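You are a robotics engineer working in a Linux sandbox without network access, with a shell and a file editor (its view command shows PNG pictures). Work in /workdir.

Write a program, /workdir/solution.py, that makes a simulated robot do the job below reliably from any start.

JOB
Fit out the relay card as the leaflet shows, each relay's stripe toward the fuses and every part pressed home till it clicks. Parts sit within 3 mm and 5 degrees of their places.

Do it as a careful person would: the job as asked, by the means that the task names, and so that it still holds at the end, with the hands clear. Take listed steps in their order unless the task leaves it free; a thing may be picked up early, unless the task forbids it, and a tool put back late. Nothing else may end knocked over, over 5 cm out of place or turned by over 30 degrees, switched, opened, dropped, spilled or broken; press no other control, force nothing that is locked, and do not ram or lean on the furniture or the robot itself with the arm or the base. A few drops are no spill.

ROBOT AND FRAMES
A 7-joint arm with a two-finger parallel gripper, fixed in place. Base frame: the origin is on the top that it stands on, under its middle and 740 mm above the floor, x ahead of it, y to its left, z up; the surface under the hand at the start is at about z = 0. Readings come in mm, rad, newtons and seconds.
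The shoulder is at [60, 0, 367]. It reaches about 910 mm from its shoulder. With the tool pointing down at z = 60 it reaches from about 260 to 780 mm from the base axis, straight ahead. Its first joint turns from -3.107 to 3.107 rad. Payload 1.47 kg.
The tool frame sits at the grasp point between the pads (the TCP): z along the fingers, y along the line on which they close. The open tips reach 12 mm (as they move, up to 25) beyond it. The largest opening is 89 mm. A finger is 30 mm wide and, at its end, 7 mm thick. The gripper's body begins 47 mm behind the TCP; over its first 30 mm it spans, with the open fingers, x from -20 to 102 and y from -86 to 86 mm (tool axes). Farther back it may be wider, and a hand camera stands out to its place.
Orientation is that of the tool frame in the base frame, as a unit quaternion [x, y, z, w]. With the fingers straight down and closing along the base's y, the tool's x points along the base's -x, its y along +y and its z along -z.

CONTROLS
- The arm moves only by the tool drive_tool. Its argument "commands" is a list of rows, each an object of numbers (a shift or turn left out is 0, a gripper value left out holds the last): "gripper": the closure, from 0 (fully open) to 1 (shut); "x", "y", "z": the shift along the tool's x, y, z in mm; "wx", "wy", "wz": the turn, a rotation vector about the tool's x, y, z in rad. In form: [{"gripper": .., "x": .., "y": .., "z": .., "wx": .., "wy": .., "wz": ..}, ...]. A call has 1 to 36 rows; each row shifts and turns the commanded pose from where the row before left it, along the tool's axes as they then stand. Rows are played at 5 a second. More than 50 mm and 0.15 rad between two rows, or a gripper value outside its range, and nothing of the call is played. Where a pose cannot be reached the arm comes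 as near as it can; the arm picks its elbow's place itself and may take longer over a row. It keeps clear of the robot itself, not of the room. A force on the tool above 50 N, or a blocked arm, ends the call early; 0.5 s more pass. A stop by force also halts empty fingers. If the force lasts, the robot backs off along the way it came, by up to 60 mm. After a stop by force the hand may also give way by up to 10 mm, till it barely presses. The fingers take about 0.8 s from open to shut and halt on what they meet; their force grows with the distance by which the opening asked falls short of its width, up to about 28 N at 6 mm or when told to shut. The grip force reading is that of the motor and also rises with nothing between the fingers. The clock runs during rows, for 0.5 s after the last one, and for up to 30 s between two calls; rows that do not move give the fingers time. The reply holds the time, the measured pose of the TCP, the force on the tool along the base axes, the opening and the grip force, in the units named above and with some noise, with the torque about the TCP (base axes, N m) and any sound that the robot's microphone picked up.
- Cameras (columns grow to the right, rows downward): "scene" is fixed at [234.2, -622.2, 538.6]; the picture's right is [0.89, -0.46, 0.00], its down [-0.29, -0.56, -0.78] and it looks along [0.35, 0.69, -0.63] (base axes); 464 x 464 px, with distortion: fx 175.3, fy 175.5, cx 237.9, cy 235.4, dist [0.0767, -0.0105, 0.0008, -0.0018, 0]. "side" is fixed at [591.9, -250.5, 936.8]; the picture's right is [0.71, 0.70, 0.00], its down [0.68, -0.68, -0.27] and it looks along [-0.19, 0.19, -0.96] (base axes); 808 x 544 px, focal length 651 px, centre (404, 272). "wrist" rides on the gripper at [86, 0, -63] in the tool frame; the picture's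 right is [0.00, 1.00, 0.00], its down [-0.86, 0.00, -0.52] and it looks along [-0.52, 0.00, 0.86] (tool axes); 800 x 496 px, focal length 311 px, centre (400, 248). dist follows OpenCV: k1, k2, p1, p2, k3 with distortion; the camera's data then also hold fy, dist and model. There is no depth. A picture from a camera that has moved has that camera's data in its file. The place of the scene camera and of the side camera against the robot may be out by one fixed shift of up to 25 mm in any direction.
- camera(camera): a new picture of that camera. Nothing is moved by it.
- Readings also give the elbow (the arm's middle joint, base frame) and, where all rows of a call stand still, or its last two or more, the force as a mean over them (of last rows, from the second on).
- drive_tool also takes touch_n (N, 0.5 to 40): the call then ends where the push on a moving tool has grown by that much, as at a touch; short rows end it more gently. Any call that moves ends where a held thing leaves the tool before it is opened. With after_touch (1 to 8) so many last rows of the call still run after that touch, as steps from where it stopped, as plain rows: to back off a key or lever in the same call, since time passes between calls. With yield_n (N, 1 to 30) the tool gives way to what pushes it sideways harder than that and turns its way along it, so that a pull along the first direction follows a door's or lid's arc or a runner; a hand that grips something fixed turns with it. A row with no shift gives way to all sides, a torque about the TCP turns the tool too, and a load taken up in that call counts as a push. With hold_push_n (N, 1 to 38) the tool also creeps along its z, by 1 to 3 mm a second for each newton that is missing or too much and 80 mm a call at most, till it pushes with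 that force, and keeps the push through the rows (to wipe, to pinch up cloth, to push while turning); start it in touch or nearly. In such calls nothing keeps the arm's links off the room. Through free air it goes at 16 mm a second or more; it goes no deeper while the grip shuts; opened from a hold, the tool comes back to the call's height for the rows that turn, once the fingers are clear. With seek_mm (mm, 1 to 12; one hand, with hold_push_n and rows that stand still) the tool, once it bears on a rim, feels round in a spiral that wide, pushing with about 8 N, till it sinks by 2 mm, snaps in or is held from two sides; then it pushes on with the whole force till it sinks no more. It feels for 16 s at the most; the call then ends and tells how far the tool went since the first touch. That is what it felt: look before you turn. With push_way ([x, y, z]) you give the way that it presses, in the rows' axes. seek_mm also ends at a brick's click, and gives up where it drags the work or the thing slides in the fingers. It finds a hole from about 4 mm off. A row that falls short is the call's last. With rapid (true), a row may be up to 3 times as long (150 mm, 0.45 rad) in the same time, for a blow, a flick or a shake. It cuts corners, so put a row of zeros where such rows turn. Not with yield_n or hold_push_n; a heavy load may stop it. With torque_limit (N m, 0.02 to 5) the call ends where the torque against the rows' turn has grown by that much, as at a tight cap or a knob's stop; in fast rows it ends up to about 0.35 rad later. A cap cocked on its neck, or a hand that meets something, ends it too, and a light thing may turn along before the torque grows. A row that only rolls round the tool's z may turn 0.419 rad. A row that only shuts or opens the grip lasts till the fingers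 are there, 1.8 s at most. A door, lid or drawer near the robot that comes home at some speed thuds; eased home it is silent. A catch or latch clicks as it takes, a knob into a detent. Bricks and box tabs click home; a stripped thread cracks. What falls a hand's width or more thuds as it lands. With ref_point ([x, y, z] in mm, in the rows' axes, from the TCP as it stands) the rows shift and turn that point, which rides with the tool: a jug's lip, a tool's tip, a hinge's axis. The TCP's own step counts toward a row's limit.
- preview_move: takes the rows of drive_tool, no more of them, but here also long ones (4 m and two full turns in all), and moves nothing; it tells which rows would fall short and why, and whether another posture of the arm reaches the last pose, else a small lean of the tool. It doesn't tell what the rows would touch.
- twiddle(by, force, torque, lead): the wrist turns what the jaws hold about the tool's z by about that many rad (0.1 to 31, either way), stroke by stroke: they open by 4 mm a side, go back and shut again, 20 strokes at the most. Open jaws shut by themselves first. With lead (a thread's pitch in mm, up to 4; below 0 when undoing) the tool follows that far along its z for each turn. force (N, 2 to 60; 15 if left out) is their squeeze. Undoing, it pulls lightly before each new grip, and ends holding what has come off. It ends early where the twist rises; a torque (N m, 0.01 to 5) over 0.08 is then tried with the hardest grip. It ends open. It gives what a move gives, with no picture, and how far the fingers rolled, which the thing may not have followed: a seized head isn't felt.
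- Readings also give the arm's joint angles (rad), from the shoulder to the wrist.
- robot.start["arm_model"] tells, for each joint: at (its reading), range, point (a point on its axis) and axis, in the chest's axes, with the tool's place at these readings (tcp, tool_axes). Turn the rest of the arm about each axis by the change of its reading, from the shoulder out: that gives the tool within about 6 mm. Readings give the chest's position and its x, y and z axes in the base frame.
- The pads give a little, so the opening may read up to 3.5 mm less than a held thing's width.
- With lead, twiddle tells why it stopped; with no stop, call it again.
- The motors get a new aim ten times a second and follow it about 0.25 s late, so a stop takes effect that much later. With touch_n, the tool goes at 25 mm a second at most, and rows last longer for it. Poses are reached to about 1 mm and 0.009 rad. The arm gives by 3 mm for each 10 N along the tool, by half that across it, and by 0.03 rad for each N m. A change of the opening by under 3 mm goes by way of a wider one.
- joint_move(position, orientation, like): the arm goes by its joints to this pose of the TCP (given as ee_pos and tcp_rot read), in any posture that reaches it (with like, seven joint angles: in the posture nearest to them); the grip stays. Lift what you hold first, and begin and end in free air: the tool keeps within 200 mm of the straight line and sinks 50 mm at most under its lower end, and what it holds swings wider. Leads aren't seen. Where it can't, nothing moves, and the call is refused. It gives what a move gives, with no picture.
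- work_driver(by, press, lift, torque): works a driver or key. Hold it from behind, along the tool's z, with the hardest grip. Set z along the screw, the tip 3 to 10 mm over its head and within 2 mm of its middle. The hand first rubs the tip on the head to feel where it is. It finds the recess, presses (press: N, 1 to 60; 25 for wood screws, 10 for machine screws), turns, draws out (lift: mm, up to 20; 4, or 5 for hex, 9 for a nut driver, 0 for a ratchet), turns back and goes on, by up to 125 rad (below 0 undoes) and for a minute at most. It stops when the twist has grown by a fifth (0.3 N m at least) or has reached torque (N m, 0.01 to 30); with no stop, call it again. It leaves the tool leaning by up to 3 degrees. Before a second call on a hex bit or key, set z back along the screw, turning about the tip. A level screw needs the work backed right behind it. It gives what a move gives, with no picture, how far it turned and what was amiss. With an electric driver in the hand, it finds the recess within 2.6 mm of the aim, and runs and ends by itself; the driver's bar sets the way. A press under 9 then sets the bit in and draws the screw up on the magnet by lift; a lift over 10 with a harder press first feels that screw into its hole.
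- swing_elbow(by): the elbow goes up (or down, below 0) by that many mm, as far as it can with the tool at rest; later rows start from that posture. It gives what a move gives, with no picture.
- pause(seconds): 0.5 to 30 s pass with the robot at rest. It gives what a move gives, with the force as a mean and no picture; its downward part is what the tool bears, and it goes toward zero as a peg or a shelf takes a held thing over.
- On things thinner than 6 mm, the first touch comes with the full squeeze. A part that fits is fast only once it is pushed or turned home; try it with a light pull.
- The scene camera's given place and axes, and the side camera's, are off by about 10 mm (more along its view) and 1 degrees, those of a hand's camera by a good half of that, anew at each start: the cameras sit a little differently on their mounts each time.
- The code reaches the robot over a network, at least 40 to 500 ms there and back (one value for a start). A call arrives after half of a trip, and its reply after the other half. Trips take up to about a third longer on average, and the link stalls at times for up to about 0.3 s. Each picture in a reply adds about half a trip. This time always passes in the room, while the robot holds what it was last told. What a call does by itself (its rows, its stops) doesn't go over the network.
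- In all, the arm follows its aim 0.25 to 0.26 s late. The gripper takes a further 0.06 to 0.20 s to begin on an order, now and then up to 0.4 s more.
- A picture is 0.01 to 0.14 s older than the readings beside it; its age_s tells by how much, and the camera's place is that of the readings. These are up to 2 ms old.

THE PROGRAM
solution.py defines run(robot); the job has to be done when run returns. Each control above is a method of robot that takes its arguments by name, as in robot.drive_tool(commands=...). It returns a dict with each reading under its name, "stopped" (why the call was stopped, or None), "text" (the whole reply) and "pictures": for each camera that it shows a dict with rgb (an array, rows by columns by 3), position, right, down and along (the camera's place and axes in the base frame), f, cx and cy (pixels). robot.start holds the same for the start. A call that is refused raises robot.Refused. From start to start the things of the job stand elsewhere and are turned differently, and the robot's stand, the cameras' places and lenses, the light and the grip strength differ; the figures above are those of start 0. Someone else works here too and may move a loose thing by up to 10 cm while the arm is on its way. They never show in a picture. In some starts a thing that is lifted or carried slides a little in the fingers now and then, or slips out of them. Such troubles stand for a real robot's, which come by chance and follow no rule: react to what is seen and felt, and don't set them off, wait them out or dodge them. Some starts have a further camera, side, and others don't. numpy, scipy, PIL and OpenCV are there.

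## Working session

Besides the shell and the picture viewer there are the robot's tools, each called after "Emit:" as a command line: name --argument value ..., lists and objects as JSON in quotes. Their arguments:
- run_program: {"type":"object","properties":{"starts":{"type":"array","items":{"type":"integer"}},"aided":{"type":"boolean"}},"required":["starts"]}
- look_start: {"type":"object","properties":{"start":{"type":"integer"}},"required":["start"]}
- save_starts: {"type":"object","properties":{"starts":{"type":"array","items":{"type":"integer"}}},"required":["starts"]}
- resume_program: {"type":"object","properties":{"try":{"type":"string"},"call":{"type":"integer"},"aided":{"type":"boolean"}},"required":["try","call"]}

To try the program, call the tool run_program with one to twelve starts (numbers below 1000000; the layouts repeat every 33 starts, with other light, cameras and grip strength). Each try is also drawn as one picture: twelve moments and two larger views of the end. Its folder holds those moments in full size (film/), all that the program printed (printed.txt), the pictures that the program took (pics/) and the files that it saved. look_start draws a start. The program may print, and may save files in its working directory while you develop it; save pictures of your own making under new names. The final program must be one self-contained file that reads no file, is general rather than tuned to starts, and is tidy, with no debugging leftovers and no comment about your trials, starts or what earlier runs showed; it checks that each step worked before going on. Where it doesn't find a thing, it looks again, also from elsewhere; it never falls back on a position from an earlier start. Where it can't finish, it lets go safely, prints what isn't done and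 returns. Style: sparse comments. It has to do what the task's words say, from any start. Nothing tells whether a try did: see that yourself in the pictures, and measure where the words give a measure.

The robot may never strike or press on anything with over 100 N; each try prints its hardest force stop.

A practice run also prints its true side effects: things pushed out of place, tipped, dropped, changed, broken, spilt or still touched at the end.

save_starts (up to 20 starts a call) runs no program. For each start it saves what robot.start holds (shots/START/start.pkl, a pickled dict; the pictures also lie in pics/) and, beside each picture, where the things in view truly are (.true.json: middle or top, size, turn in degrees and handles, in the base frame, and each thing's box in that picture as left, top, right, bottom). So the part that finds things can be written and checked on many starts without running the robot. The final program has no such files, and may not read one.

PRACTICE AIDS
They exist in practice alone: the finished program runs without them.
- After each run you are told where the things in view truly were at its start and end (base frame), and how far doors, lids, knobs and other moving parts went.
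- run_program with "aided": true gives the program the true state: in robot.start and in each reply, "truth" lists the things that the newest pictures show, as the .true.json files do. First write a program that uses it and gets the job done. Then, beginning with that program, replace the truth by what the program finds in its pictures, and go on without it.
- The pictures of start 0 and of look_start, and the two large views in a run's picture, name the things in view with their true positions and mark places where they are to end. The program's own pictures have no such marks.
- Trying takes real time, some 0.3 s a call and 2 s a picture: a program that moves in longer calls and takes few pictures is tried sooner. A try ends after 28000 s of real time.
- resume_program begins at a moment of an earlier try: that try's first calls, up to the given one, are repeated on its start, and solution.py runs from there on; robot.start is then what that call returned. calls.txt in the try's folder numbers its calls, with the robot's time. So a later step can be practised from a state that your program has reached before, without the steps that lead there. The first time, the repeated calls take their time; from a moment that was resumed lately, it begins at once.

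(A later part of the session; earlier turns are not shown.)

```bash
cd /workdir/dev; cat src/a_geom.py src/b_things.py; cat src/c_arm.py
```

```text
"""Fits out the relay card: finds each part with the hand camera, picks it up and presses it home."""
import collections
import contextlib
import functools
import itertools

import cv2
import numpy as np
from scipy.optimize import least_squares
from scipy.spatial.transform import Rotation as Rot

X, Y, Z = EYE = np.eye(3)
CORNERS = np.array(list(itertools.product((-1, 1), repeat=3)))


class Trouble(Exception):
    """A step did not work out."""


class Unreachable(Trouble):
    """The arm has no way to a pose."""


# ---------------------------------------------------------------- geometry (mm, rad; poses are 4 x 4)

def unit(v):
    return v / (norm(v)[..., None] + 1e-12)


def norm(v):
    return np.sqrt((np.asarray(v) ** 2).sum(-1))


def frame(R=EYE, p=(0, 0, 0)):
    R, p = np.asarray(R, float), np.asarray(p, float)
    T = np.zeros(np.broadcast_shapes(R.shape[:-2], p.shape[:-1]) + (4, 4))
    T[..., :3, :3], T[..., :3, 3], T[..., 3, 3] = R, p, 1
    return T


def rot(v):
    v = np.array(v, float)
    return Rot.from_rotvec(v.reshape(-1, 3)).as_matrix().reshape(v.shape + (3,))


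def rotvec(T):
    return Rot.from_matrix(T[..., :3, :3].reshape(-1, 3, 3)).as_rotvec().reshape(T.shape[:-2] + (3,))


def flat(x, y, z, yaw):
    x, y, z, yaw = np.broadcast_arrays(x, y, z, yaw)
    return frame(rot(yaw[..., None] * Z), np.stack([x, y, z], -1))


def inv(T):
    R = T[..., :3, :3].swapaxes(-1, -2)
    return frame(R, -(R @ T[..., :3, 3:])[..., 0])


def carry(T, P):
    """Points [n, 3] through one pose or many; laid out by coordinate in memory, which is much faster."""
    return (T[..., :3, :3] @ P.swapaxes(-1, -2) + T[..., :3, 3:]).swapaxes(-1, -2)


def at(T, p):
    return T[..., :3, :3] @ np.asarray(p, float) + T[..., :3, 3]


def shifted(T, d):
    return frame(T[..., :3, :3], T[..., :3, 3] + d)


def nudged(T, step):
    """T shifted by step[:3] and turned about its origin by step[3:], along the outer axes."""
    return frame(rot(step[..., 3:]) @ T[..., :3, :3], T[..., :3, 3] + step[..., :3])


def grid(*axes):
    return np.stack(np.meshgrid(*axes, indexing='ij'), -1).reshape(-1, len(axes))


def box(x, y, z):
    """A box as (middle, half size); a single number stands for the range -n..n."""
    lo, hi = np.array([(-v, v) if np.isscalar(v) else sorted(v) for v in (x, y, z)], float).T
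    return np.array([(lo + hi) / 2, (hi - lo) / 2])


def block(x, y, wide, long, z):
    return box((x - wide / 2, x + wide / 2), (y - long / 2, y + long / 2), z)


def corners(boxes):
    return np.concatenate([c + CORNERS * h for c, h in boxes])


def distance(P, solids):
    """Signed distance from points to the nearest of the solids, a list of (pose, boxes)."""
    best = np.full(P.shape[:-1], 1e4)
    for T, boxes in solids:
        Q = (P - T[:3, 3]) @ T[:3, :3]
        for c, h in boxes:
            d = np.abs(Q - c) - h
            best = np.minimum(best, norm(np.maximum(d, 0)) + np.minimum(d.max(-1), 0))
    return best


def separation(R, t, a, b):
    """Widest separating gap between a box of half size a and boxes of half size b posed by R, t."""
    A = np.abs(R)
    gap = np.maximum((np.abs(t) - a - A @ b).max(1), (np.abs((t[:, None] @ R)[:, 0]) - b - a @ A).max(1))
    n, m = [1, 2, 0], [2, 0, 1]
    across = np.abs(t[:, m, None] * R[:, n] - t[:, n, None] * R[:, m])
    across -= a[n, None] * A[:, m] + a[m, None] * A[:, n] + b[n] * A[:, :, m] + b[m] * A[:, :, n]
    length = np.sqrt(np.maximum(1 - R * R, 1e-9))
    return np.maximum(gap, np.where(length > .05, across / length, -1e4).max((1, 2)))


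def clearance(poses, boxes, solids, cap=8.):
    """For each pose, the least gap (up to cap) between the boxes riding on it and the solids."""
    best = np.full(len(poses), cap)
    for T, others in solids:
        local = inv(T) @ poses
        R, spread = local[:, :3, :3], np.abs(local[:, :3, :3])
        for c, h in boxes:
            middle, extent = at(local, c), spread @ h
            for oc, oh in others:
                i = np.flatnonzero((np.abs(middle - oc) - extent - oh).max(1) < best)
                if len(i):
                    best[i] = np.minimum(best[i], separation(R[i], middle[i] - oc, oh, h))
    return best


def facing(P, normals, eye):
    """The cosines under which surface points [n, 3] show from eyes [..., 3]."""
    far = np.sqrt((eye * eye).sum(-1, keepdims=True) - 2 * eye @ P.T + (P * P).sum(1))
    return (eye @ normals.T - (P * normals).sum(1)) / far


def hidden(P, eye, solids):
    """Whether the solids stand between the points [..., n, 3] and the eyes."""
    out = np.zeros(np.broadcast_shapes(P.shape, eye.shape)[:-1], bool)
    for T, boxes in solids:
        start = carry(inv(T), P).astype(np.float32)
        step = 1 / (carry(inv(T), np.atleast_2d(eye)) - start + 1e-6).astype(np.float32)
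        size = np.abs(step)
        for c, h in np.float32(boxes):
            mid, half = (c - start) * step, size * (h - .2)
            enter, leave = (mid - half).max(-1), (mid + half).min(-1)
            out |= (enter < leave) & (leave > 0) & (enter < 1)
    return out


# ---------------------------------------------------------------- the things

BODY, DARK, METAL, OTHER = range(4)


class Shape:
    """Boxes and flat marks as the camera sees them, sampled along their edges and over their faces."""

    def __init__(self, pieces, step=2., bevel=0.):
        self.pieces = pieces
        self.boxes = [b for b, _ in pieces if b[1].min() > 0]
        self.middle = pieces[0][0][0]
        edges, skin = [], []
        for n, ((c, h), paint) in enumerate(pieces):
            spots = [np.linspace(-s, s, int(2 * s / step) + 2) for s in h]
            spots = [(s[1:] + s[:-1]) / 2 for s in spots]
            sides = [(-1, 1) if h[i] else (np.sign(c[i] - self.middle[i]),) for i in range(3)]
            for i, j, k in (0, 1, 2), (1, 2, 0), (2, 0, 1):
                for a, b in itertools.product(sides[j], sides[k]) if h[i] > 1 else ():
                    u, v = a * EYE[j], b * EYE[k]
                    faces = np.r_[u if h[k] else v, v if h[j] else u]
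                    edges += [np.r_[c + (u + v) * h + s * EYE[i], EYE[i], faces, 2 * h[i] / len(spots[i]), n]
                              for s in spots[i]]
                for a in sides[i] if h[j] * h[k] and paint != OTHER else ():
                    cells = grid(spots[j], spots[k])
                    area = 4 * h[j] * h[k] / len(cells)
                    skin += [np.r_[c + a * h * EYE[i] + s @ EYE[[j, k]], a * EYE[i], area, paint] for s in cells]
        edges, skin = np.asfortranarray(edges), np.reshape(skin, (-1, 8))
        self.edge, self.along, self.face, self.flank = np.split(edges[:, :12], 4, 1)
        self.length, self.bevel = edges[:, 12], bevel * (edges[:, 13] == 0)
        marked = distance(skin[:, :3], [(frame(), [b for b, _ in pieces if b[1].min() == 0])]) < .4
        skin = np.asfortranarray(skin[~marked | (skin[:, 7] != BODY)])
        self.skin, self.normal, self.area, self.paint = skin[:, :3], skin[:, 3:6], skin[:, 6], skin[:, 7].astype(int)

    def outline(self, eye):
        """The edge points as they show from eyes [..., 3] in the shape's own frame, and which do show."""
        a, b = facing(self.edge, self.face, eye), facing(self.edge, self.flank, eye)
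        crease = (a > 0) & (b > 0)
        u, v = np.where(crease, 1, np.abs(b)), np.where(crease, 1, np.abs(a))
        u, v = (self.bevel * (w / np.sqrt(u * u + v * v + 1e-12) - 1) for w in (u, v))
        P = self.edge.T + u[..., None, :] * self.face.T + v[..., None, :] * self.flank.T
        return P.swapaxes(-1, -2), np.where(crease, np.minimum(a, b), np.maximum(a, b)) > .12


class Kind:
    """A sort of part. Its origin is in the middle of its body, and its legs point down."""

    def __init__(self, size, legs, paint, marks, bevel, symmetric):
        self.half = np.array(size) / 2
        pieces = [(block(0, 0, size[0], size[1], (0, size[2])), BODY)] + [(b, paint) for b in legs] + marks
        pieces = [(b - [self.half * Z, 0 * Z], paint) for b, paint in pieces]
        self.shape, self.rough = Shape(pieces, 1.6, bevel), Shape(pieces[:1], 5, bevel)
        self.boxes = self.shape.boxes
        self.legs = -corners(legs)[:, 2].min()
        self.turns = flat(0, 0, 0, [0, np.pi][:1 + symmetric])
        alike = [R for R in Rot.create_group('O').as_matrix() if norm(np.abs(R) @ self.half - self.half) < 2.5]
        self.alike = frame([R for R in alike if not symmetric or R[:, 0].sum() > 0])


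def terminal(long, poles):
    ys = (np.arange(poles) - (poles - 1) / 2) * 5.08
    marks = [(block(x, y, 0, 3.3, (4.2, 9.2)), DARK) for x in (-7.5, 7.5) for y in ys]
    marks += [(block(0, y, 3.4, 3.4, (18, 18)), METAL) for y in ys]
    return Kind((15, long, 18), [block(0, 0, 10, long - 2.2, (-8, 0))], BODY, marks, .7, True)


def pins(thick, wide, z):
    return [block(x, y, *((wide, thick) if x + y == 16 else (thick, wide)), z) for x in (-8, 8) for y in (-8, 8)]


def blades(thick, wide, z):
    return [block(0, y, thick, wide, z) for y in (-8, 8)]


RELAY = Kind((28, 28, 26), pins(1.1, 6, (-10, 0)), METAL, [(box(12, (-12.8, -7.8), (26, 26)), DARK)], 1.2, False)
FUSE = Kind((9, 29, 21), blades(.6, 8, (-12, 0)), METAL, [], .9, True)
SHORT, LONG = terminal(24, 4), terminal(34, 6)

# Each kind's socket: width, length, height above the table, and its openings.
SOCKETS = {RELAY: (31.5, 31.5, 41, pins(3.8, 8.8, (0, 0))), FUSE: (13.6, 35.7, 41, blades(4, 10.8, (0, 0))),
           SHORT: (16, 28.2, 37, [box(5.4, 11.1, 0)]), LONG: (16, 38.2, 37, [box(5.4, 16.1, 0)])}

# The leaflet's steps, with each part's place on the card: x runs along the rows, y from the fuses to the relays.
STEPS = [('orange relay', RELAY, 'orange', -65, 30), ('blue relay', RELAY, 'blue', 0, 30),
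         ('white relay', RELAY, 'white', 65, 30), ('red fuse', FUSE, 'red', -82, -30),
         ('yellow fuse', FUSE, 'yellow', -46, -30), ('green fuse', FUSE, 'green', -10, -30),
         ('short terminal block', SHORT, 'grey', 34, -30), ('long terminal block', LONG, 'green', 78, -30)]


def socket(kind, x, y):
    wide, long, top, openings = SOCKETS[kind]
    return [block(x, y, wide, long, (27, top))] + [b + [(x, y, top), 0 * Z] for b in openings]


def fixture(boxes, step):
    return Shape([(b, OTHER) for b in boxes], step)


CARD = fixture([block(0, -.55, 225, 134.9, (10, 18.7)), block(0, -.6, 210, 120.1, (25.7, 26.9))]
               + [b for _, kind, _, x, y in STEPS for b in socket(kind, x, y)], 3.5)
ROUGH_CARD = fixture(CARD.boxes, 11)
BOARD = fixture([block(0, 34.5, 640, 280, (0, 9))] + [block(x, -34, 24, 44, (9, 23)) for x in (160, 215, 270)], 6)
SLOPE = frame(rot(-.535 * X))
LEAFLET = fixture([box(210, (0, 1), (0, 303))] + [box((x, x + 100), 0, (12, 143)) for x in range(-200, 200, 100)], 6)


# ---------------------------------------------------------------- the arm

OPEN = 88.7
SAFE = 105
BASE = [(frame(), [box((-175, 141), (-132, 217), (66, 101)), box((-140, 100), (-95, 180), (0, 70)),
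                   block(60, 0, 140, 140, (100, 440)), block(-110, 173, 110, 110, (100, 1200))])]


def reach(gap):
    """How far the finger tips stand beyond the TCP."""
    return np.sqrt(55 ** 2 - (gap / 2 - 8.5) ** 2) - 30


def fingers(gap, shut=None):
    """The fingers' boxes in the tool frame, with the room they sweep as they shut."""
    shut = gap if shut is None else shut
    tip, back = max(reach(gap), reach(shut)), min(reach(gap), reach(shut))
    steps = ((7, back - 7, tip), (13, back - 24, tip - 6.5), (22, back - 42, tip - 23), (34, back - 72, tip - 40))
    return [box(15, (s * shut / 2, s * (gap / 2 + t)), (a, b)) for s in (-1, 1) for t, a, b in steps]


def palm(gap):
    wide = max(56, gap / 2 + 42)
    return [box(21, wide, (-80, -45)), box(39, wide, (-160, -76)), box((-60, 0), 40, (-160, -84)),
            box((20, 103), 27, (-115, -46))]


class Kinematics:
    LINKS = np.array([110, 75, 65, 65, 65, 75, 50, 50, 50])

    def __init__(self, start):
        model = start['arm_model']
        chest = frame(np.array(start['chest axes']).T, start['chest position'])
        self.rest = np.array(model['at'])
        self.low, self.high = np.array(model['range']).T + [[.1], [-.1]]
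        self.high[3] -= .15
        self.point = carry(chest, np.array(model['point']))
        self.axis = unit(np.array(model['axis']) @ chest[:3, :3].T)
        self.tool = chest @ frame(Rot.from_matrix(np.array(model['tool_axes']).T).as_matrix(), model['tcp'])

    def forward(self, q):
        """Tool poses, joint points and Jacobians for rows of joint angles."""
        R, t, points, axes = np.tile(EYE, (len(q), 1, 1)), np.zeros((len(q), 3)), [], []
        for p, a, d in zip(self.point, self.axis, (q - self.rest).T[..., None, None]):
            points.append(R @ p + t)
            axes.append(R @ a)
            K = np.cross(EYE, a)
            R = R @ (EYE + np.sin(d) * K + (1 - np.cos(d)) * (K @ K))
            t = points[-1] - R @ p
        T, points, axes = frame(R, t) @ self.tool, np.stack(points, 1), np.stack(axes, 1)
        J = np.concatenate([np.cross(axes, T[:, None, :3, 3] - points) / 300, axes], 2)
        return T, points, J.swapaxes(1, 2)

    def follow(self, goals, q, rounds=12, relax=0):
        """Joint angles near q that reach the goals, and whether they do so away from singular postures."""
        for i in range(rounds + 1):
            T, _, J = self.forward(q)
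            miss = np.hstack([(goals - T)[:, :3, 3] / 300, rotvec(goals @ inv(T))])
            JJ = J @ J.swapaxes(1, 2)
            if i == rounds:
                return q, (norm(miss) < .004) & (np.linalg.eigvalsh(JJ)[:, 0] > .06 ** 2)
            drift = np.zeros_like(q)
            if i < relax:
                drift = .3 * (np.clip(q, self.low + .3, self.high - .3) - q)
                drift[:, 2] -= .25 * q[:, 2]
            rest = miss[..., None] - J @ drift[..., None]
            step = drift + (J.swapaxes(1, 2) @ np.linalg.solve(JJ + 2e-3 * np.eye(6), rest))[..., 0]
            q = np.clip(q + step / np.maximum(1, 2 * np.abs(step).max(1, keepdims=True)), self.low, self.high)

    def bring(self, q, places):
        """The postures q with shoulder and elbow changed so that the TCP comes to the places."""
        q, joints = q.copy(), [0, 1, 3]
        for _ in range(8):
            T, _, J = self.forward(q)
            step = np.linalg.pinv(J[:, :3, joints], .02) @ (places - T[:, :3, 3])[..., None] / 300
            q[:, joints] += step[..., 0].clip(-.3, .3)
        return q.clip(self.low, self.high)

    def room(self, q, solids):
        """Gap between the arm's links and the solids."""
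        T, P, _ = self.forward(q)
        balls = [P[:, 3] + s * (P[:, 5] - P[:, 3]) for s in np.linspace(0, 1, 6)]
        balls += [at(T, -d * Z) for d in (170, 210, 255)]
        gaps = distance(np.stack(balls, 1), solids) - self.LINKS
        return gaps[:, 1:].min(1)

    def rises(self, T, q):
        """Whether the tool can go straight up from T, in a posture near q."""
        return self.follow(shifted(T, Z * [[0], [45], [90]]), np.tile(q, (3, 1)))[1].all()

    def solve(self, goals, solids):
        """The most natural posture for each goal and its cost, which is infinite out of reach."""
        wrists = grid([-1.2, 1.2], [.9], [-2.1, 0, 2.1])
        n, goals = len(wrists), np.repeat(goals, len(wrists), 0)
        centre = at(goals, -200 * Z) - self.point[0]
        q = np.zeros((len(goals), 7))
        q[:, 0], q[:, 1], q[:, 3] = np.arctan2(centre[:, 1], centre[:, 0]), .3, 2
        q[:, 4:] = np.tile(wrists, (len(goals) // n, 1))
        q, ok = self.follow(goals, q, 28, 20)
        cramped = np.maximum(0, .35 - np.minimum(q - self.low, self.high - q)).sum(1)
        cost = 1.5 * np.abs(q[:, 2]) + .3 * np.abs(q[:, 4]) + 6 * cramped + 2 * np.maximum(0, 1 - q[:, 3])
        cost = np.where(ok & (self.room(q, solids) > 5), cost, np.inf).reshape(-1, n)
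        return q.reshape(-1, n, 7)[np.arange(len(cost)), cost.argmin(1)], cost.min(1)


class Arm:
    """Moves the tool and keeps track of the commanded pose, on which the rows of drive_tool build."""

    def __init__(self, robot):
        self.robot, self.now = robot, robot.start
        self.kin = Kinematics(robot.start)
        self.aim = self.pose
        self.load = []
        self.clicked = False

    @property
    def pose(self):
        return frame(Rot.from_quat(self.now['tcp_rot']).as_matrix(), self.now['ee_pos'])

    @property
    def q(self):
        return np.array(self.now['joint angles'])

    @property
    def gap(self):
        return self.now['finger_gap']

    @property
    def force(self):
        return np.array(self.now.get('mean force', self.now['contact_force']))

    @property
    def miss(self):
        return at(self.pose, 30 * Z) - at(self.aim, 30 * Z)

    @property
    def boxes(self):
        return fingers(self.gap) + palm(self.gap) + self.load

    def listen(self, reply):
        self.clicked |= any(sound in str(reply.get('heard')) for sound in ('snap', 'click'))

    def call(self, name, **args):
        try:
            self.now = getattr(self.robot, name)(**args)
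        except self.robot.Refused as why:
            raise Unreachable(f'a move was refused: {why}') from None
        self.listen(self.now)
        return self.now['stopped']

    def check(self, stopped):
        if self.load and self.gap < 4:
            raise Trouble('it has slipped out of the fingers')
        if stopped:
            raise Trouble(stopped)

    def line(self, goal, step=40., gap=None, still=0, **guard):
        """Goes straight to the goal; returns why it stopped short, if it did."""
        start = self.aim
        shift, turn = (goal - start)[:3, 3], rotvec(inv(start) @ goal)
        n = int(np.ceil(max(norm(shift) / step, norm(turn) / .14, 1)))
        rows = [dict(zip(('x', 'y', 'z', 'wx', 'wy', 'wz'), map(float, np.r_[shift @ R, turn] / n)))
                for R in start[:3, :3] @ rot(np.arange(n)[:, None] / n * turn)]
        if gap is not None:
            rows[0]['gripper'] = float(np.clip(1 - gap / OPEN, 0, 1))
        rows += [{'x': 0.}] * still
        for i in range(0, len(rows), 36):
            stopped = self.call('drive_tool', commands=rows[i:i + 36], **guard)
            if stopped:
                self.aim = self.pose
                if "row's line" in stopped:
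                    done = np.clip((self.aim - start)[:3, 3] @ shift / (shift @ shift + 1e-9), 0, 1)
                    self.aim = frame(start[:3, :3] @ rot(done * turn), start[:3, 3] + done * shift)
                return stopped
        self.aim = goal
        return None

    def must(self, goal, step=40., **how):
        self.check(self.line(goal, step, **how))

    def trim(self):
        """Allows for the lasting share of what the finger tips miss, in the moves to come."""
        self.aim = shifted(self.aim, .6 * self.miss)

    def settle(self, goal, step=4., **guard):
        """Goes to a goal close by as exactly as the arm can."""
        for _ in range(3):
            self.trim()
            self.must(goal, step, still=1, **guard)
            if norm(self.miss[:2]) < .9:
                return

    def grip(self, gap):
        return self.line(self.aim, gap=gap, still=4)

    def raised(self, T, height=SAFE):
        return shifted(T, Z * max(0, height - carry(T, corners(self.boxes))[:, 2].min()))

    def rise(self):
        for _ in range(2):
            if self.raised(self.aim, SAFE - 3)[2, 3] > self.aim[2, 3]:
                self.line(self.raised(self.aim), 25)

    def ways(self, start, end):
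        """Rows of joint waypoints, the better ones first; a load goes low and straight if it can."""
        steps = np.linspace(start, end, 5)
        places = self.kin.forward(steps)[0][:, :3, 3]
        line = np.linspace(places[0], places[-1], 5)
        if not self.load or norm(places - line).max() < 60:
            yield [start, end]
        for lift, inward in (10, 0), (30, .15), (70, 0), (70, .25), (30, -.2):
            aims = line[1:-1] * [1 - inward, 1 - inward, 1] + lift * Z
            yield [start, *self.kin.bring(steps[1:-1], aims), end]
        yield [start, end]
        rng = np.random.default_rng(0)
        offsets = rng.normal(size=(400, 7)) * [.3, .5, .2, .4, .4, .4, .5] * rng.random((400, 1)) * 2.5
        for offset in sorted(offsets, key=norm):
            yield [start, np.clip(steps[2] + offset, self.kin.low, self.kin.high), end]

    def route(self, start, end, solids):
        """Joint waypoints from start to end that keep clear of the solids."""
        def least_gap(q):
            return min(clearance(self.kin.forward(q)[0], self.boxes, solids, 25.).min(), self.kin.room(q, solids).min())

        need = min(20, least_gap(np.array([start, end])) - 1.5)
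        for way in self.ways(start, end):
            legs = list(zip(way, way[1:]))
            if least_gap(np.vstack([np.linspace(a, b, 60 // len(legs)) for a, b in legs])) > need:
                counts = [int((np.abs(b - a) / [.9, 1, 1, 1.2, 1.8, 1.8, 3]).max()) + 1 for a, b in legs]
                return np.vstack([np.linspace(a, b, n + 1)[1:] for (a, b), n in zip(legs, counts)])
        raise Unreachable('there is no free way')

    def swing(self, q, T=None, halvings=4):
        """Goes to the posture by the joints; what the robot refuses as a whole, it may do in halves."""
        T = self.kin.forward(q[None])[0][0] if T is None else T
        try:
            stopped = self.call('joint_move', position=T[:3, 3].tolist(), like=q.tolist(),
                                orientation=Rot.from_matrix(T[:3, :3]).as_quat().tolist())
        except Unreachable:
            if not halvings:
                raise
            self.swing((self.q + q) / 2, None, halvings - 1)
            return self.swing(q, T, halvings - 1)
        self.aim = self.pose if stopped else T
        self.check(stopped)

    def travel(self, goal, q, solids):
        """Lifts the hand over the work, swings it across and lowers it to the goal."""
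        self.rise()
        top = self.raised(goal)
        q = self.kin.follow(top[None], q[None])[0][0]
        for via in self.route(self.q, q, solids + [(frame(), [box(2000, 2000, (-50, 62))])])[:-1]:
            self.swing(via)
        self.swing(q, top)
        self.must(goal, 20, still=1)
```

```bash
cd /workdir/dev; cat src/d_see.py; cat build.sh sub.py x_debug.py x_inject.py
```

```text
# ---------------------------------------------------------------- seeing

# Hue, its tolerance and the least saturation of the coloured parts.
HUES = {'orange': (23, 11, .55), 'blue': (224, 13, .42), 'red': (358, 13, .25), 'yellow': (48, 9, .45),
        'green': (134, 20, .28)}


def sample(image, uv, how=cv2.INTER_LINEAR):
    """The image at the pixel positions; zero outside it."""
    n = uv[..., 0].size
    spots = np.zeros((2, n // 512 + 1, 512), np.float32)
    spots.reshape(2, -1)[:, :n] = np.moveaxis(uv, -1, 0).reshape(2, n).clip(-9, 9999)
    values = cv2.remap(image, *spots, how).reshape((-1,) + image.shape[2:])
    return values[:n].reshape(uv.shape[:-1] + image.shape[2:])


def permille(image):
    return (1000 * image).astype(np.int16)


def blur(image, sigma):
    return cv2.GaussianBlur(image.astype(np.float32), (0, 0), sigma)


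def whiteness(rgb):
    """The colour cast, from the brighter and paler pixels."""
    px = rgb[::4, ::4].reshape(-1, 3) + 1.
    px = px[(px.min(1) >= np.percentile(px.min(1), 60)) & (px.max(1) <= max(250, np.percentile(px.max(1), 80)))]
    return np.median(px / px.mean(1, keepdims=True), 0)


class View:
    """A picture with its camera, and the hand's pose and opening if the camera rides on it."""

    def __init__(self, picture, white=None):
        self.white = whiteness(picture['rgb']) if white is None else white
        self.rgb = blur(picture['rgb'] / self.white, .6)
        axes = Rot.from_matrix(np.array([picture['right'], picture['down'], picture['along']]).T).as_matrix()
        self.pose = frame(axes, picture['position'])
        self.f = np.array([picture['f'], picture.get('fy', picture['f'])])
        self.centre = np.array([picture['cx'], picture['cy']]) - .5
        self.bend = picture.get('dist', (0, 0))[:2]
        self.hand, self.blinds, self.edges, self.painted = None, [], {}, {}

    @property
    def eye(self):
        return self.pose[:3, 3]

    def project(self, P):
        Q = carry(inv(self.pose), P)
        u = Q[..., :2] / np.maximum(Q[..., 2:], 1e-3)
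        if any(self.bend):
            r = np.minimum((u * u).sum(-1, keepdims=True), 4)
            u = u * (1 + self.bend[0] * r + self.bend[1] * r * r)
        return u * self.f + self.centre

    def shows(self, P, solids=(), border=5):
        uv = self.project(P)
        inside = ((uv > border) & (uv < np.array(self.rgb.shape[1::-1]) - 1 - border)).all(-1)
        return inside & ~hidden(P, self.eye, self.blinds + list(solids))

    def free(self, solids):
        """A mask of the pixels in which neither the fingers nor the solids hide the table."""
        h, w = self.rgb.shape[:2]
        uv = grid(np.arange(2, h, 5), np.arange(2, w, 5))[:, ::-1]
        rays = np.c_[(uv - self.centre) / self.f, np.ones(len(uv))] @ self.pose[:3, :3].T
        ground = self.eye + rays * (10 - self.eye[2]) / np.minimum(rays[:, 2:], -.05)
        free = ~hidden(ground, self.eye, self.blinds + solids).reshape(len(range(2, h, 5)), -1)
        return cv2.erode(cv2.resize(free.astype(np.float32), (w, h)), np.ones((5, 5)))

    def lines(self, sigma):
        """Thin edges as vectors of twice their direction, spread out by sigma; in thousandths."""
        if not self.edges:
            tone = np.sqrt(self.rgb + 4)
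            gx, gy = (cv2.Sobel(tone, cv2.CV_32F, *d, scale=1 / 8) for d in ((1, 0), (0, 1)))
            cos, sin = sum(cv2.split(gx * gx - gy * gy)), 2 * sum(cv2.split(gx * gy))
            size, way = np.sqrt(np.hypot(cos, sin)), np.arctan2(sin, cos) / 2
            thin = cv2.Canny(permille(size * np.cos(way)), permille(size * np.sin(way)), 60, 110, L2gradient=True) > 0
            scale = thin * np.minimum(size / .35, 1) / (size * size + 1e-9)
            self.edges[0] = permille(np.dstack([cos * scale, sin * scale]))
        if sigma not in self.edges:
            self.edges[sigma] = (blur(self.edges[0], sigma) * 2.5 * sigma).astype(np.int16)
        return self.edges[sigma]

    def paints(self, colour):
        """How far each pixel looks like the part's body, a dark mark or metal, from -1000 to 1000."""
        tone = HUES.get(colour)
        if tone not in self.painted:
            hue, rich, value = self.tones
            pale = np.minimum((.17 - rich) * 14, self.odd * 1.3 - .3)
            if tone:
                middle, wide, least = tone
                body = np.minimum(3 - 3 * np.abs((hue - middle + 180) % 360 - 180) / wide, (rich - least) * 10)
            else:
                body = np.minimum(pale, (value - 35) / 15)
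            around = cv2.dilate(blur(value, 1.5), np.ones((9, 9)))
            dark = np.minimum((.6 - value / (around + 1)) * 6, (110 - value) / 20)
            brass = np.minimum(3 - np.abs(hue - 42) / 5, (rich - .45) * 8)
            self.painted = {tone: permille(np.dstack([body, dark, np.maximum(brass, pale)]).clip(-1, 1))}
        return self.painted[tone]

    @property
    def tones(self):
        """Hue, saturation and brightness."""
        hue, full, value = cv2.split(cv2.cvtColor(self.rgb, cv2.COLOR_RGB2HSV))
        return hue, full * value / (value + 8), value

    def odd(self):
        """How far each pixel differs from its surroundings, from 0 to 1."""
        small = np.clip(self.rgb[::4, ::4], 0, 255).astype(np.uint8)
        ground = cv2.resize(cv2.medianBlur(small, 27), self.rgb.shape[1::-1]).astype(np.float32)
        return np.minimum(np.sqrt(sum(cv2.split(np.log((self.rgb + 10) / (ground + 10)) ** 2))) / .3, 1)


def rate(shape, poses, views, sigma, colour=None, solids=None):
    """How well each pose explains the views' edges and colours; about 1 for each when it does fully."""
    total, own, batch = np.zeros(len(poses)), [(frame(), shape.boxes)], 20000 // len(shape.edge)
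    if len(poses) > batch:
        return np.concatenate([rate(shape, poses[i:i + batch], views, sigma, colour, solids)
                               for i in range(0, len(poses), batch)])
    for v in views:
        eye = at(inv(poses), v.eye)
        P, shown = shape.outline(eye)
        if solids is not None:
            shown &= ~hidden(P, eye[:, None], own) & v.shows(carry(poses, P), solids)
        uv = v.project(carry(poses, P))
        x, y = np.moveaxis(v.project(carry(poses, P + shape.along)) - uv, -1, 0)
        cos, sin = np.moveaxis(sample(v.lines(sigma), uv), -1, 0) / 1000
        square = x * x + y * y + 1e-12
        match, weight = (cos * (y * y - x * x) - 2 * sin * x * y) / square, shown * np.sqrt(square) * shape.length
        total += (weight * np.minimum(match, 1)).sum(1) / (weight.sum(1) + 20)
        if colour:
            weight, P = shape.area * np.maximum(0, facing(shape.skin, shape.normal, eye)), carry(poses, shape.skin)
            if solids is not None:
                weight *= ~hidden(shape.skin, eye[:, None], own) & v.shows(P, solids)
            match = sample(v.paints(colour), v.project(P))[:, np.arange(len(shape.paint)), shape.paint] / 1000
            total += (weight * match) @ np.where(shape.paint == DARK, 3, 1) / (shape.area.sum() / 4)
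    return total / max(len(views), 1)


def climb(poses, score, spread, rounds=8, tries=16, shrink=.78):
    """Improves each pose by random steps; returns the poses, best first, with their scores."""
    rng, n = np.random.default_rng(1), len(poses)
    for i in range(rounds):
        steps = rng.normal(size=(n, tries, 6)) * spread * shrink ** i * (rng.random((n, tries, 6)) < .6)
        steps[:, 0] = 0
        trial = nudged(poses[:, None], steps)
        scores = score(trial.reshape(-1, 4, 4)).reshape(n, tries)
        poses = trial[np.arange(n), scores.argmax(1)]
    order = np.argsort(-scores.max(1))
    return poses[order], scores.max(1)[order]


def measure(shape, T, view, radius, shown):
    """Finds the shape's edges in the view, to a fraction of a pixel.

    Returns the edge points, the gradient of their miss in space, the miss in pixels and a weight.
    """
    P, front = shape.outline(at(inv(T), view.eye))
    P, along = carry(T, P)[shown & front], shape.along[shown & front] @ T[:3, :3].T
    uv = view.project(P)
    way = unit(view.project(P + along) - uv)
    normal, s = way[:, ::-1] * [-1, 1], np.arange(-radius - 1, radius + 1.01, .5)
    across = uv[:, None] + normal[:, None] * s[:, None]
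    profile = sum(sample(view.rgb, across + k * way[:, None], cv2.INTER_CUBIC) for k in (-1.3, 0, 1.3)) / 3
    slope, s = norm(profile[:, 2:] - profile[:, :-2]), s[2:-2]
    a, b, c = slope[:, :-2], slope[:, 1:-1], slope[:, 2:]
    merit = ((b >= a) & (b > c) & (b > 3)) * np.minimum(b, 35) * np.exp(-(s / radius) ** 2)
    best = np.arange(len(P)), merit.argmax(1)
    miss = (s + .25 * (a - c) / np.minimum(a - 2 * b + c, -1e-6))[best]
    depth = (P - view.eye) @ view.pose[:3, 2]
    pull = np.c_[normal * view.f, -(normal * (uv - view.centre)).sum(1)] @ view.pose[:3, :3].T / depth[:, None]
    return P, pull, miss, (merit[best] > 0) * np.minimum(b[best] / 15, 1)


def in_sight(shape, T, view, solids):
    return view.shows(carry(T, shape.edge), list(solids) + [(T, shape.boxes)])


def refine(shape, T, views, solids=(), radii=(4, 3, 2, 2, 1.5, 1.5), slack=(9, 9, 9, .3, .3, .3), axes=EYE):
    """Fits the pose to the edges; slack is how far it may well be from T, along and about the axes."""
    shown, first = [in_sight(shape, T, v, solids) for v in views], T
    turn = np.kron(np.eye(2), axes)
    prior = turn @ np.diag(np.array(slack, float) ** -2) @ turn.T
    for radius in radii:
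        found = [measure(shape, T, v, radius, s) for v, s in zip(views, shown)]
        P, pull, miss, weight = map(np.concatenate, zip(*found))
        J = np.c_[pull, np.cross(P - T[:3, 3], pull)]
        gone, step = np.r_[(T - first)[:3, 3], rotvec(T @ inv(first))], np.zeros(6)
        for _ in range(4):
            A = J.T * weight / (1 + ((miss - J @ step) * 4 / radius) ** 2)
            step = np.linalg.solve(A @ J + prior, A @ miss - prior @ gone)
        T = nudged(T, step)
    return T


def agreement(shape, T, views, solids):
    """The share of the shape's edges in sight that the views show just where they should be."""
    found = [measure(shape, T, v, 2, in_sight(shape, T, v, solids))[2:] for v in views]
    miss, weight = map(np.concatenate, zip(*found))
    return np.exp(-2 * miss ** 2) @ weight / (len(miss) + 10 * len(views))


def likeness(kind, colour, T, views, solids):
    """How much the views look like the part in this pose: about 1 if it is there, under 0.7 if it isn't."""
    return agreement(kind.shape, T, views, solids) + rate(kind.shape, T[None], views, 1., colour, solids)[0] / 3


def search(kind, colour, guess, views, solids, spread=3., known=None):
    """The pose of a part near the guessed place, its likeness, and that of the best different pose."""
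    rng, n = np.random.default_rng(2), 1500
    rests = rot([0 * Z, X * np.pi / 2, Y * np.pi / 2])[rng.integers(3, size=n)]
    tilts = rng.normal(size=(n, 3)) * [1, 1, 0] * rng.choice([0, 0, .2, .6], (n, 1))
    tries = frame(rot(tilts) @ rot(rng.random((n, 1)) * np.pi * Z) @ rests, guess + rng.normal(size=(n, 3)) * spread)
    grain = min(3., round(3 * views[0].f[0] / norm(views[0].eye - guess)) / 2 + .5)
    tries = tries[np.argsort(-rate(kind.rough, tries, views, grain, colour))[:20]]
    tries = climb(tries, lambda T: rate(kind.rough, T, views, grain, colour), [2.5] * 3 + [.2] * 3, 6, 12)[0]
    tries = climb(tries[:8], lambda T: rate(kind.rough, T, views, 1.2, colour), [1] * 3 + [.08] * 3, 5, 12)[0]
    bodies = []
    for T in tries:
        if len(bodies) < 3 and all(mismatch(T @ kind.turns[:, None] @ kind.alike, B).min() > 4 for B in bodies):
            bodies.append(T)
    solids = nearby(solids, guess)
    tries = np.concatenate([T @ kind.alike for T in bodies] + ([] if known is None else [known[None]]))
    tries = tries[np.argsort(-rate(kind.shape, tries, views, 1.5, colour, solids))[:5]]
    tries = np.array([refine(kind.shape, T, views, solids, (3, 2, 2, 1.5, 1.5)) for T in tries])
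    scores = judge(kind, colour, tries, views, solids)
    best = tries[scores.argmax()]
    return best, scores.max(), scores[mismatch(tries[:, None] @ kind.turns, best).min(1) > 8].max(initial=0)


def judge(kind, colour, poses, views, solids):
    """The likeness of each pose, less a share if the part would hover or be sunk in something."""
    gap = clearance(poses, kind.boxes, solids)
    on_socket = poses[:, 2, 3] > 40
    gap = np.where(on_socket, np.maximum(gap, clearance(poses, kind.boxes[:1], solids, 0.)), gap)
    unlikely = np.maximum(0, np.maximum(-gap - 1.5, gap / 2 - 1)) / 15
    return [likeness(kind, colour, T, views, solids) for T in poses] - unlikely


def mismatch(A, B):
    """How far apart two poses of a part are, a turn counted at 15 mm from its middle."""
    return norm((A - B)[..., :3, 3]) + 15 * norm(rotvec(A @ inv(B)))


def nearest(views, place):
    return sorted((v for v in views if v.shows(place[None], BASE, 20)[0]), key=lambda v: norm(v.eye - place))[:3]


def nearby(solids, place, within=70):
    """Those boxes of the solids that come near the place."""
    kept = [(T, [b for b in boxes if distance(place, [(T, [b])]) < within]) for T, boxes in solids]
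    return [s for s in kept if s[1]]


def sight(card, view, solids):
    """The card's pose as one view has it, sought widely around the given one."""
    steps = grid(*[np.arange(-24, 25, 6)] * 2, np.arange(-36, 37, 12), [-.035, 0, .035])
    tries = nudged(card, np.c_[steps[:, :3] @ view.pose[:3, :3].T, steps[:, 3:] * Z])
    tries = tries[np.argsort(-rate(ROUGH_CARD, tries, [view], 3.))[:12]]
    tries = climb(tries, lambda T: rate(ROUGH_CARD, T, [view], 2.), [3, 3, 5, .02, .02, .02], 6)[0][:4]
    tries = np.array([refine(CARD, T, [view], solids) for T in tries])
    return tries[rate(CARD, tries, [view], 1.).argmax()]


def calibrate(card, mount, views, solids):
    """The card's pose and the camera's true mount, from views in which the hand is turned differently."""
    marks = corners(CARD.boxes[:3])
    seen = [carry(inv(v.pose) @ sight(card, v, solids), marks) for v in views]

    def apart(x):
        return np.ravel([carry(v.hand @ mount @ nudged(frame(), x[6:]), s) - carry(nudged(card, x[:6]), marks)
                         for v, s in zip(views, seen)])

    x = np.zeros(12)
    for loss in 'soft_l1', 'cauchy':
        x = least_squares(apart, x, loss=loss, x_scale=[50, 50, 50, 1, 1, 1] * 2).x
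    card, mount = flat(*nudged(card, x[:6])[:3, 3], rotvec(nudged(card, x[:6]))[2]), mount @ nudged(frame(), x[6:])
    damping = np.diag([1, 1, 1, 1e12, 1e12, 1] + [1] * 6) * .01
    for radius in 4, 3, 2, 2, 1.5, 1.5, 1.5:
        rows = []
        for v in views:
            v.pose = v.hand @ mount
            P, pull, miss, weight = measure(CARD, card, v, radius, in_sight(CARD, card, v, solids))
            R = v.pose[:3, :3]
            rows.append(np.c_[pull, np.cross(P - card[:3, 3], pull), -pull @ R, -np.cross(P - v.eye, pull) @ R,
                              miss, weight])
        rows = np.vstack(rows)
        J, miss, weight, step = rows[:, :12], rows[:, 12], rows[:, 13], np.zeros(12)
        for _ in range(4):
            A = J.T * weight / (1 + ((miss - J @ step) * 4 / radius) ** 2)
            step = np.linalg.solve(A @ J + damping, A @ miss)
        card, mount = nudged(card, step[:6]), mount @ nudged(frame(), step[6:])
    for v in views:
        v.pose = v.hand @ mount
    return card, mount


def find_leaflet(card, views):
    """The leaflet's pose, by its ruled lines and its four lower pictures, or None."""
    x, y = grid(np.arange(-100, 101, 4), np.arange(170, 240, 4)).T
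    tries = card @ flat(x, y, 0, 0) @ SLOPE
    tries = tries[np.argsort(-rate(LEAFLET, tries, views, 3.))[:8]]
    best = climb(tries, lambda T: rate(LEAFLET, T, views, 1.5), [3, 3, 0, 0, 0, .02])[0][0]
    tries = best @ flat(np.arange(-200, 201, 100), 0, 0, 0)
    P, green, seen = carry(tries, grid(np.arange(-185, 186, 10), [0], [55, 65, 75, 85])), 0, 0
    for v in views:
        shown, (r, g, b) = v.shows(P, BASE), np.moveaxis(sample(v.rgb, v.project(P)), -1, 0)
        green, seen = green + shown * (g > 1.1 * np.maximum(r, b)), seen + shown
    support = ((green - .25 * seen) / (seen + .1)).mean(1)
    return tries[support.argmax()] if support.max() > .08 else None


def layers(middle, x, y):
    """Places around a pose on the table, out to x and y, at the heights at which parts may lie."""
    xs, ys, zs = np.arange(-x, x + 1, 4), np.arange(-y, y + 1, 4), [6, 16, 28, 40, 52]
    return carry(middle, grid(zs, xs, ys)[:, [1, 2, 0]]).reshape(len(zs), len(xs), len(ys), 3)


def spot(colour, views, places, solids, most, alone=False):
    """The likeliest of the places [heights, rows, columns, 3] for a part of this colour, best first.

    With alone, the colour counts only where it stands out from its surroundings.
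    """
    votes, weights = 0, 1.
    for v in views:
        free = v.free(solids)
        like = np.maximum(v.paints(colour)[..., 0], 0) / np.float32(1000) * (v.odd if alone else 1)
        if colour not in HUES:
            lines = v.lines(0) * free[..., None] / 1000
            angular = np.minimum((blur(norm(lines), 4) - norm(blur(lines, 4))) / .14, 1)
            like = angular * (np.minimum(like * 2, 1) + np.clip((.17 - v.tones[1]) * 14, 0, 1)) / 2
        both = np.dstack([like * free, free])
        seen = np.array([blur(sample(both, v.project(layer)), 1.6 if colour in HUES else 2.4) for layer in places])
        votes, weights = votes + seen[..., 0], weights + seen[..., 1]
    votes, found = votes / weights, []
    while len(found) < most and votes.max() > .06:
        found.append(places[np.unravel_index(votes.argmax(), votes.shape)])
        votes[norm((places - found[-1])[..., :2]) < 26] = 0
    return found


def find_board(view):
    """Where the blue board with the card on it lies, roughly, and how well that fits (up to 1)."""
    cell, n = 6, 400
    ground = (grid(np.arange(n), np.arange(n), [n / 2 + 2]) - n / 2) * cell
    r, g, b = np.log(view.rgb + 8).transpose(2, 0, 1)
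    blue = np.where(b - g > .36, -1, np.clip(np.minimum((b - r - .17) * 10, (b - g + .02) * 20), -1, 1))
    blue = sample(blue.astype(np.float32), view.project(ground)).reshape(n, n)
    spots = (grid(np.arange(141), np.arange(141), [70]) - 70) * cell
    best = None, -1
    for yaw in np.radians(np.arange(0, 360, 3)):
        x, y, _ = (spots @ rot(yaw * Z)).T
        mask = np.where((abs(x) < 312) & (abs(y - 35) < 132), 1., -1. * (abs(x) < 350) * (abs(y - 35) < 170))
        mask[(abs(x) < 113) & (abs(y) < 68)] = -1.5
        fit = cv2.matchTemplate(blue, (mask / np.abs(mask).sum()).reshape(141, 141).astype(np.float32), cv2.TM_CCORR)
        i, j = np.unravel_index(fit.argmax(), fit.shape)
        if fit[i, j] > best[1]:
            best = flat((i + 70 - n / 2) * cell, (j + 70 - n / 2) * cell, 0, yaw), fit[i, j]
    return best


def in_hand(kind, colour, grip, view):
    """The grip as a view in the tool frame shows it, or None if the part isn't held like that at all."""
    steps = grid(np.arange(-7.5, 8, 1.5), [0], np.arange(-4.5, 15, 1.5), [0], np.arange(-.6, .61, .1), [0])
    tries, doubt = nudged(grip, steps), norm(steps[:, :3]) / 100 + .3 * norm(steps[:, 3:])
    best = np.argsort(doubt - rate(kind.rough, tries, [view], 2.5, colour))[:80]
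    best = best[np.argsort(doubt[best] - rate(kind.shape, tries[best], [view], 1.5, colour, []))[:6]]
    fits = [refine(kind.shape, grip, [view], [], (3, 2, 1.5), (.15, .2, .15, .005, .01, .005))]
    fits += [refine(kind.shape, T, [view], [], (3, 2, 2, 1.5, 1.5), (2, .2, 2, .005, .1, .005))
             for T in [grip, *tries[best]]]
    scores = np.array([agreement(kind.shape, T, [view], []) - mismatch(T, grip) / 120 for T in fits])
    scores[0] += .06
    return fits[scores.argmax()] if scores.max() > .25 else None
cd /workdir/dev; cat src/[a-f]_*.py $@ > ../solution.py; python3 -c "compile(open('/workdir/solution.py').read(),'s','exec')"; wc -l ../solution.py
def sub(path,old,new):
    path='/workdir/dev/'+path;s=open(path).read();assert s.count(old)==1,(path,old,s.count(old));open(path,'w').write(s.replace(old,new))
def between(path,a,b,new):
    path='/workdir/dev/'+path;s=open(path).read();assert s.count(a)==1,(path,a,s.count(a));i=s.index(a);j=s.index(b,i) if b else len(s);open(path,'w').write(s[:i]+new+s[j:])
A,B,C,D,E,F=['src/'+n+'.py' for n in 'a_geom b_things c_arm d_see e_plan f_job'.split()]


import pickle, time, traceback, resource
LOG, TXT, DEPTH, T0 = [], open('trace.txt', 'w', buffering=1), [0], time.time()
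np.set_printoptions(precision=1, suppress=True, linewidth=250)
def note(*a): print(' ' * DEPTH[0], *a, file=TXT)
def brief(x):
    if isinstance(x, Part): return x.name
    if isinstance(x, Plan): return 'Plan c%.1f w%d g%d tilt%.0f at%s way%s' % (x.cost, x.width, x.gap, np.degrees(lean(x.grip)), x.grip[:3, 3], x.way)
    if isinstance(x, np.ndarray) and x.shape == (4, 4): return 'T%s r%s' % (x[:3, 3], np.degrees(rotvec(x)))
    if isinstance(x, View): return 'V%d' % x.n
    if isinstance(x, Kind): return ''
    if isinstance(x, (list, tuple)): return '[' + ' '.join(brief(y) for y in x) + ']' if len(x) < 7 and not (len(x) and isinstance(x[0], tuple)) else '..'
    if isinstance(x, np.ndarray) and x.ndim > 2: return '..'
    if isinstance(x, (float, np.floating)): return '%.2f' % x
    return str(x)[:40] if not isinstance(x, (Job, Lookout, Scene, Arm)) else ''
def pack(x):
    if isinstance(x, Part): return ('part', x.name)
    if isinstance(x, View): return ('view', x.n)
    if isinstance(x, (list, tuple)): return [pack(y) for y in x]
    if isinstance(x, np.ndarray) and x.size > 99: return None
    return x if isinstance(x, (np.ndarray, float, int, str, bool, np.generic)) else None
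JOB = []
def state():
    s = JOB[0].scene if JOB else None
    return s and dict(card=s.card, board=s.board, leaflet=s.leaflet, parts={p.name: (p.pose, p.home) for p in s.parts}, mount=JOB[0].eye.mount, white=JOB[0].eye.white)
def trace(owner, name, enter=True):
    f = owner[name] if isinstance(owner, dict) else getattr(owner, name)
    def g(*a, **k):
        t = time.time(); head = name + ' ' + ' '.join(brief(x) for x in a)
        rec = dict(f=name, args=pack(a), state=state()); LOG.append(rec)
        if enter: note(head)
        DEPTH[0] += 1
        try:
            r = f(*a, **k)
        except Exception as e:
            note('!!', name, repr(e)); raise
        finally:
            DEPTH[0] -= 1
        rec['out'] = pack(r)
        if r is not None or not enter: note('=' + name if enter else head, '->', brief(r), '%.0fs' % (time.time() - t))
        return r
    owner.__setitem__(name, g) if isinstance(owner, dict) else setattr(owner, name, g)
for n in 'pick let_go set_down insert drive_home press attempt make_room drag'.split(): trace(Job, n)
for n in 'orient survey hunt locate inspect seek_card'.split(): trace(Lookout, n)
for n in 'follow_card confirm seated'.split(): trace(Lookout, n, False)
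for n in 'plan misfit'.split(): trace(Scene, n, False)
for n in 'in_hand search find_board find_leaflet'.split(): trace(globals(), n, False)
def peek(name, callers):
    f = globals()[name]
    def g(*a):
        r = f(*a)
        if sys._getframe(1).f_code.co_name in callers: note(name, '%.2f' % r)
        return r
    globals()[name] = g
peek('agreement', ('follow_card', '<genexpr>')); peek('likeness', ('confirm', 'seated'))
import sys
_snap, VIEWS = Lookout.snap, []
def snap(self):
    v = _snap(self); v.n = len(VIEWS); VIEWS.append(dict(hand=v.hand, gap=self.arm.gap, picture=LAST[0], call=N[0])); note('snap V%d call %d' % (v.n, N[0])); return v
Lookout.snap = snap
View.n = -1
LAST, N = [None], [0]
class Spy:
    def __init__(s, r): s.r, s.start, s.Refused = r, r.start, r.Refused
    def __getattr__(s, name):
        def f(**k):
            if time.time() - T0 > 4300: raise RuntimeError('DEV TIME CAP')
            try: r = getattr(s.r, name)(**k)
            except s.Refused as e: note('REFUSED', name, e, np.round(JOB[0].arm.q, 2).tolist(), np.round(k.get('like', []), 2).tolist()); raise
            N[0] += 1
            if name == 'camera':
                LAST[0] = dict(r['pictures']['wrist']); LAST[0]['rgb'] = None; LAST[0]['truth'] = r.get('truth')
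                if r.get('heard'): note('HEARD', r['heard'])
            else:
                LOG.append(dict(f=name, args=k, out={a: b for a, b in r.items() if a not in ('text', 'truth', 'pictures')}, n=N[0]))
                if r['stopped'] or r.get('heard') or r['ee_pos'][2] < 90 or 'touch_n' in k:
                    note('#%d' % N[0], name[:5], 'n%d' % len(k.get('commands', [])), k.get('touch_n', ''), np.array(r['ee_pos']), 'F', np.array(r['contact_force']), 'g', r['finger_gap'], r['grasp_force'], (r['stopped'] or '').replace('stopped in row ', '@').replace('the force on the tool changed by as much as was asked', 'touch').split(';')[0][:60], r.get('heard') or '')
            return r
        return f
_run, _init = run, Job.__init__
def init(self, robot): _init(self, robot); JOB.append(self)
Job.__init__ = init
def run(robot):
    try:
        _run(Spy(robot))
    except Exception:
        traceback.print_exc(file=TXT); print(traceback.format_exc()[-700:])
    finally:
        pickle.dump(dict(log=LOG, views=VIEWS, start=robot.start, end=state()), open('log.pkl', 'wb'))
        print('calls', N[0], 'views', len(VIEWS), 'real %.0f cpu %.0f' % (time.time() - T0, time.process_time()), 'MB', resource.getrusage(0).ru_maxrss // 1024)


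_check, _done, _plan = Job.check_hold, {}, Scene.plan
def check_hold(self, slack):
    if not _done:
        rng = np.random.default_rng(int(abs(self.scene.card[:3, 3].sum()) * 1000))
        _done['rng'], _done['drag'] = rng, set()
        _done['todo'] = {STEPS[k][0] for k in (rng.integers(3, 5), 5, rng.integers(6, 8))}
    if self.held.name in _done['todo']:
        _done['todo'].discard(self.held.name); _done['drag'].add(self.held.name)
        rng, arm = _done['rng'], self.arm
        to = at(self.scene.card, (rng.uniform(-70, 70), -2, 0)) - (arm.aim @ self.grip)[:3, 3]
        arm.line(shifted(arm.aim, to * [1, 1, 0] - 25 * Z))
        note('INJECT', self.held.name)
        arm.grip(arm.gap + 14)
        raise Trouble('let fall for practice')
    return _check(self, slack)
Job.check_hold = check_hold
def plan(self, part, *a, **k):
    L = (inv(self.card) @ part.pose)[:3, 3]
    if part.name in _done.get('drag', ()) and abs(L[0]) < 100 and abs(L[1]) < 55: return None
    return _plan(self, part, *a, **k)
Scene.plan = plan
_drag = Job.drag
def drag(self, part):
    _done.get('drag', set()).discard(part.name); return _drag(self, part)
Job.drag = drag
trace(Scene, 'stroke', False)
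```

```bash
cd /workdir/dev; cat t_ins.py rl.py; ls /workdir; ls /workdir/runs | tail -5; ls /workdir/runs/* -d | tail -3
```

```text
exec(open('rl.py').read())
import sys,collections
rows=[]
for r in sorted(sum([glob.glob('../runs/%s_*'%p) for p in sys.argv[1:]],[])):
    try: d=load(r)
    except Exception: continue
    L=d['log']
    for i,x in enumerate(L):
        if x['f']=='insert': name=x['args'][1][1];pecks=-1
        if x['f']=='in_hand' and x.get('out') is not None: grip=x['out'];g0=x['args'][2];pecks+=1
        if x['f']=='drive_home':
            j=i+1;calls=[]
            while L[j]['f']=='drive_tool' and 'touch_n' in L[j]['args']: calls.append(L[j]);j+=1
            prev=L[i-1];clicked=[k for k,c in enumerate([prev]+calls) if c['out'].get('heard')]
            n=(calls or [prev])[-1]['n']
            tr=[t for w in d['views'] if w['call']>n for t in w['picture']['truth'] or [] if t['name']==name]
            tr0=[t for w in d['views'] if w['call']<n for t in w['picture']['truth'] or [] if t['name']==name]
            F=np.array((calls or [prev])[-1]['out']['contact_force'])
            R=Rot.from_quat(prev['out']['tcp_rot']).as_matrix();tx=unit(R[:,0]*[1,1,0])
            lat=np.array(prev['out']['ee_pos'])-np.array((calls or [prev])[-1]['out']['ee_pos'])
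            rows.append((r[8:],name,pecks,int(np.degrees(lean(grip))),grip[:3,3].round(0).tolist(),clicked[0] if clicked else -1,tr0[-1]['tilt'] if tr0 else None,tr[0]['tilt'] if tr else None,x.get('out'),round(F@tx,1),round(F[2],1),round(-lat@tx,1)))
print(len(rows))
for k in 'relay','fuse','block':
    R=[x for x in rows if k in x[1]]
    print(k,len(R),'clicked at',collections.Counter(x[5] for x in R),'pecks',sorted(collections.Counter(x[2] for x in R).items()))
    for lo,hi in (0,12),(12,25),(25,40),(40,90):
        S=[x for x in R if lo<=x[3]<hi];print('  lean',lo,len(S),'click',dict(collections.Counter(x[5] for x in S)),'tilt',dict(collections.Counter(x[7] for x in S)))
for x in rows:
    if x[5]==-1 or (x[7] or 0)>=2: print(*x)
exec(open('/workdir/dev/lib.py').read())
def load(r):
    d=pickle.load(open(r+'/log.pkl','rb'));d['dir']=r;d['pics']=sorted(glob.glob(r+'/pics/*_wrist.png'),key=lambda p:int(p.split('/')[-1].split('_')[0]))[1:];return d
def scene_of(st,kin):
    S=Scene(kin,st['board'],10);S.card=st['card'];S.leaflet=st['leaflet']
    for p in S.parts: p.pose,p.home=st['parts'][p.name]
    return S
def view_of(d,n,st):
    w=d['views'][n];pic=dict(w['picture']);pic['rgb']=cv2.imread(d['pics'][n])[...,::-1] if pic['rgb'] is None else cv2.imdecode(pic['rgb'],1)
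    v=View(pic,st['white']);v.hand=w['hand'];v.pose=v.hand@st['mount'];v.blinds=[(v.hand,fingers(w['gap']))];v.n=n;v.gap=w['gap']
    v.truth={t['name']:t for t in pic['truth'] or []}
    return v
KIND={s[0]:(s[1],s[2]) for s in STEPS}
dev
pics
runs
shots
solution.py
start0
021_start175
021_start177
021_start178
021_start181
021_start182
/workdir/runs/021_start178
/workdir/runs/021_start181
/workdir/runs/021_start182
```

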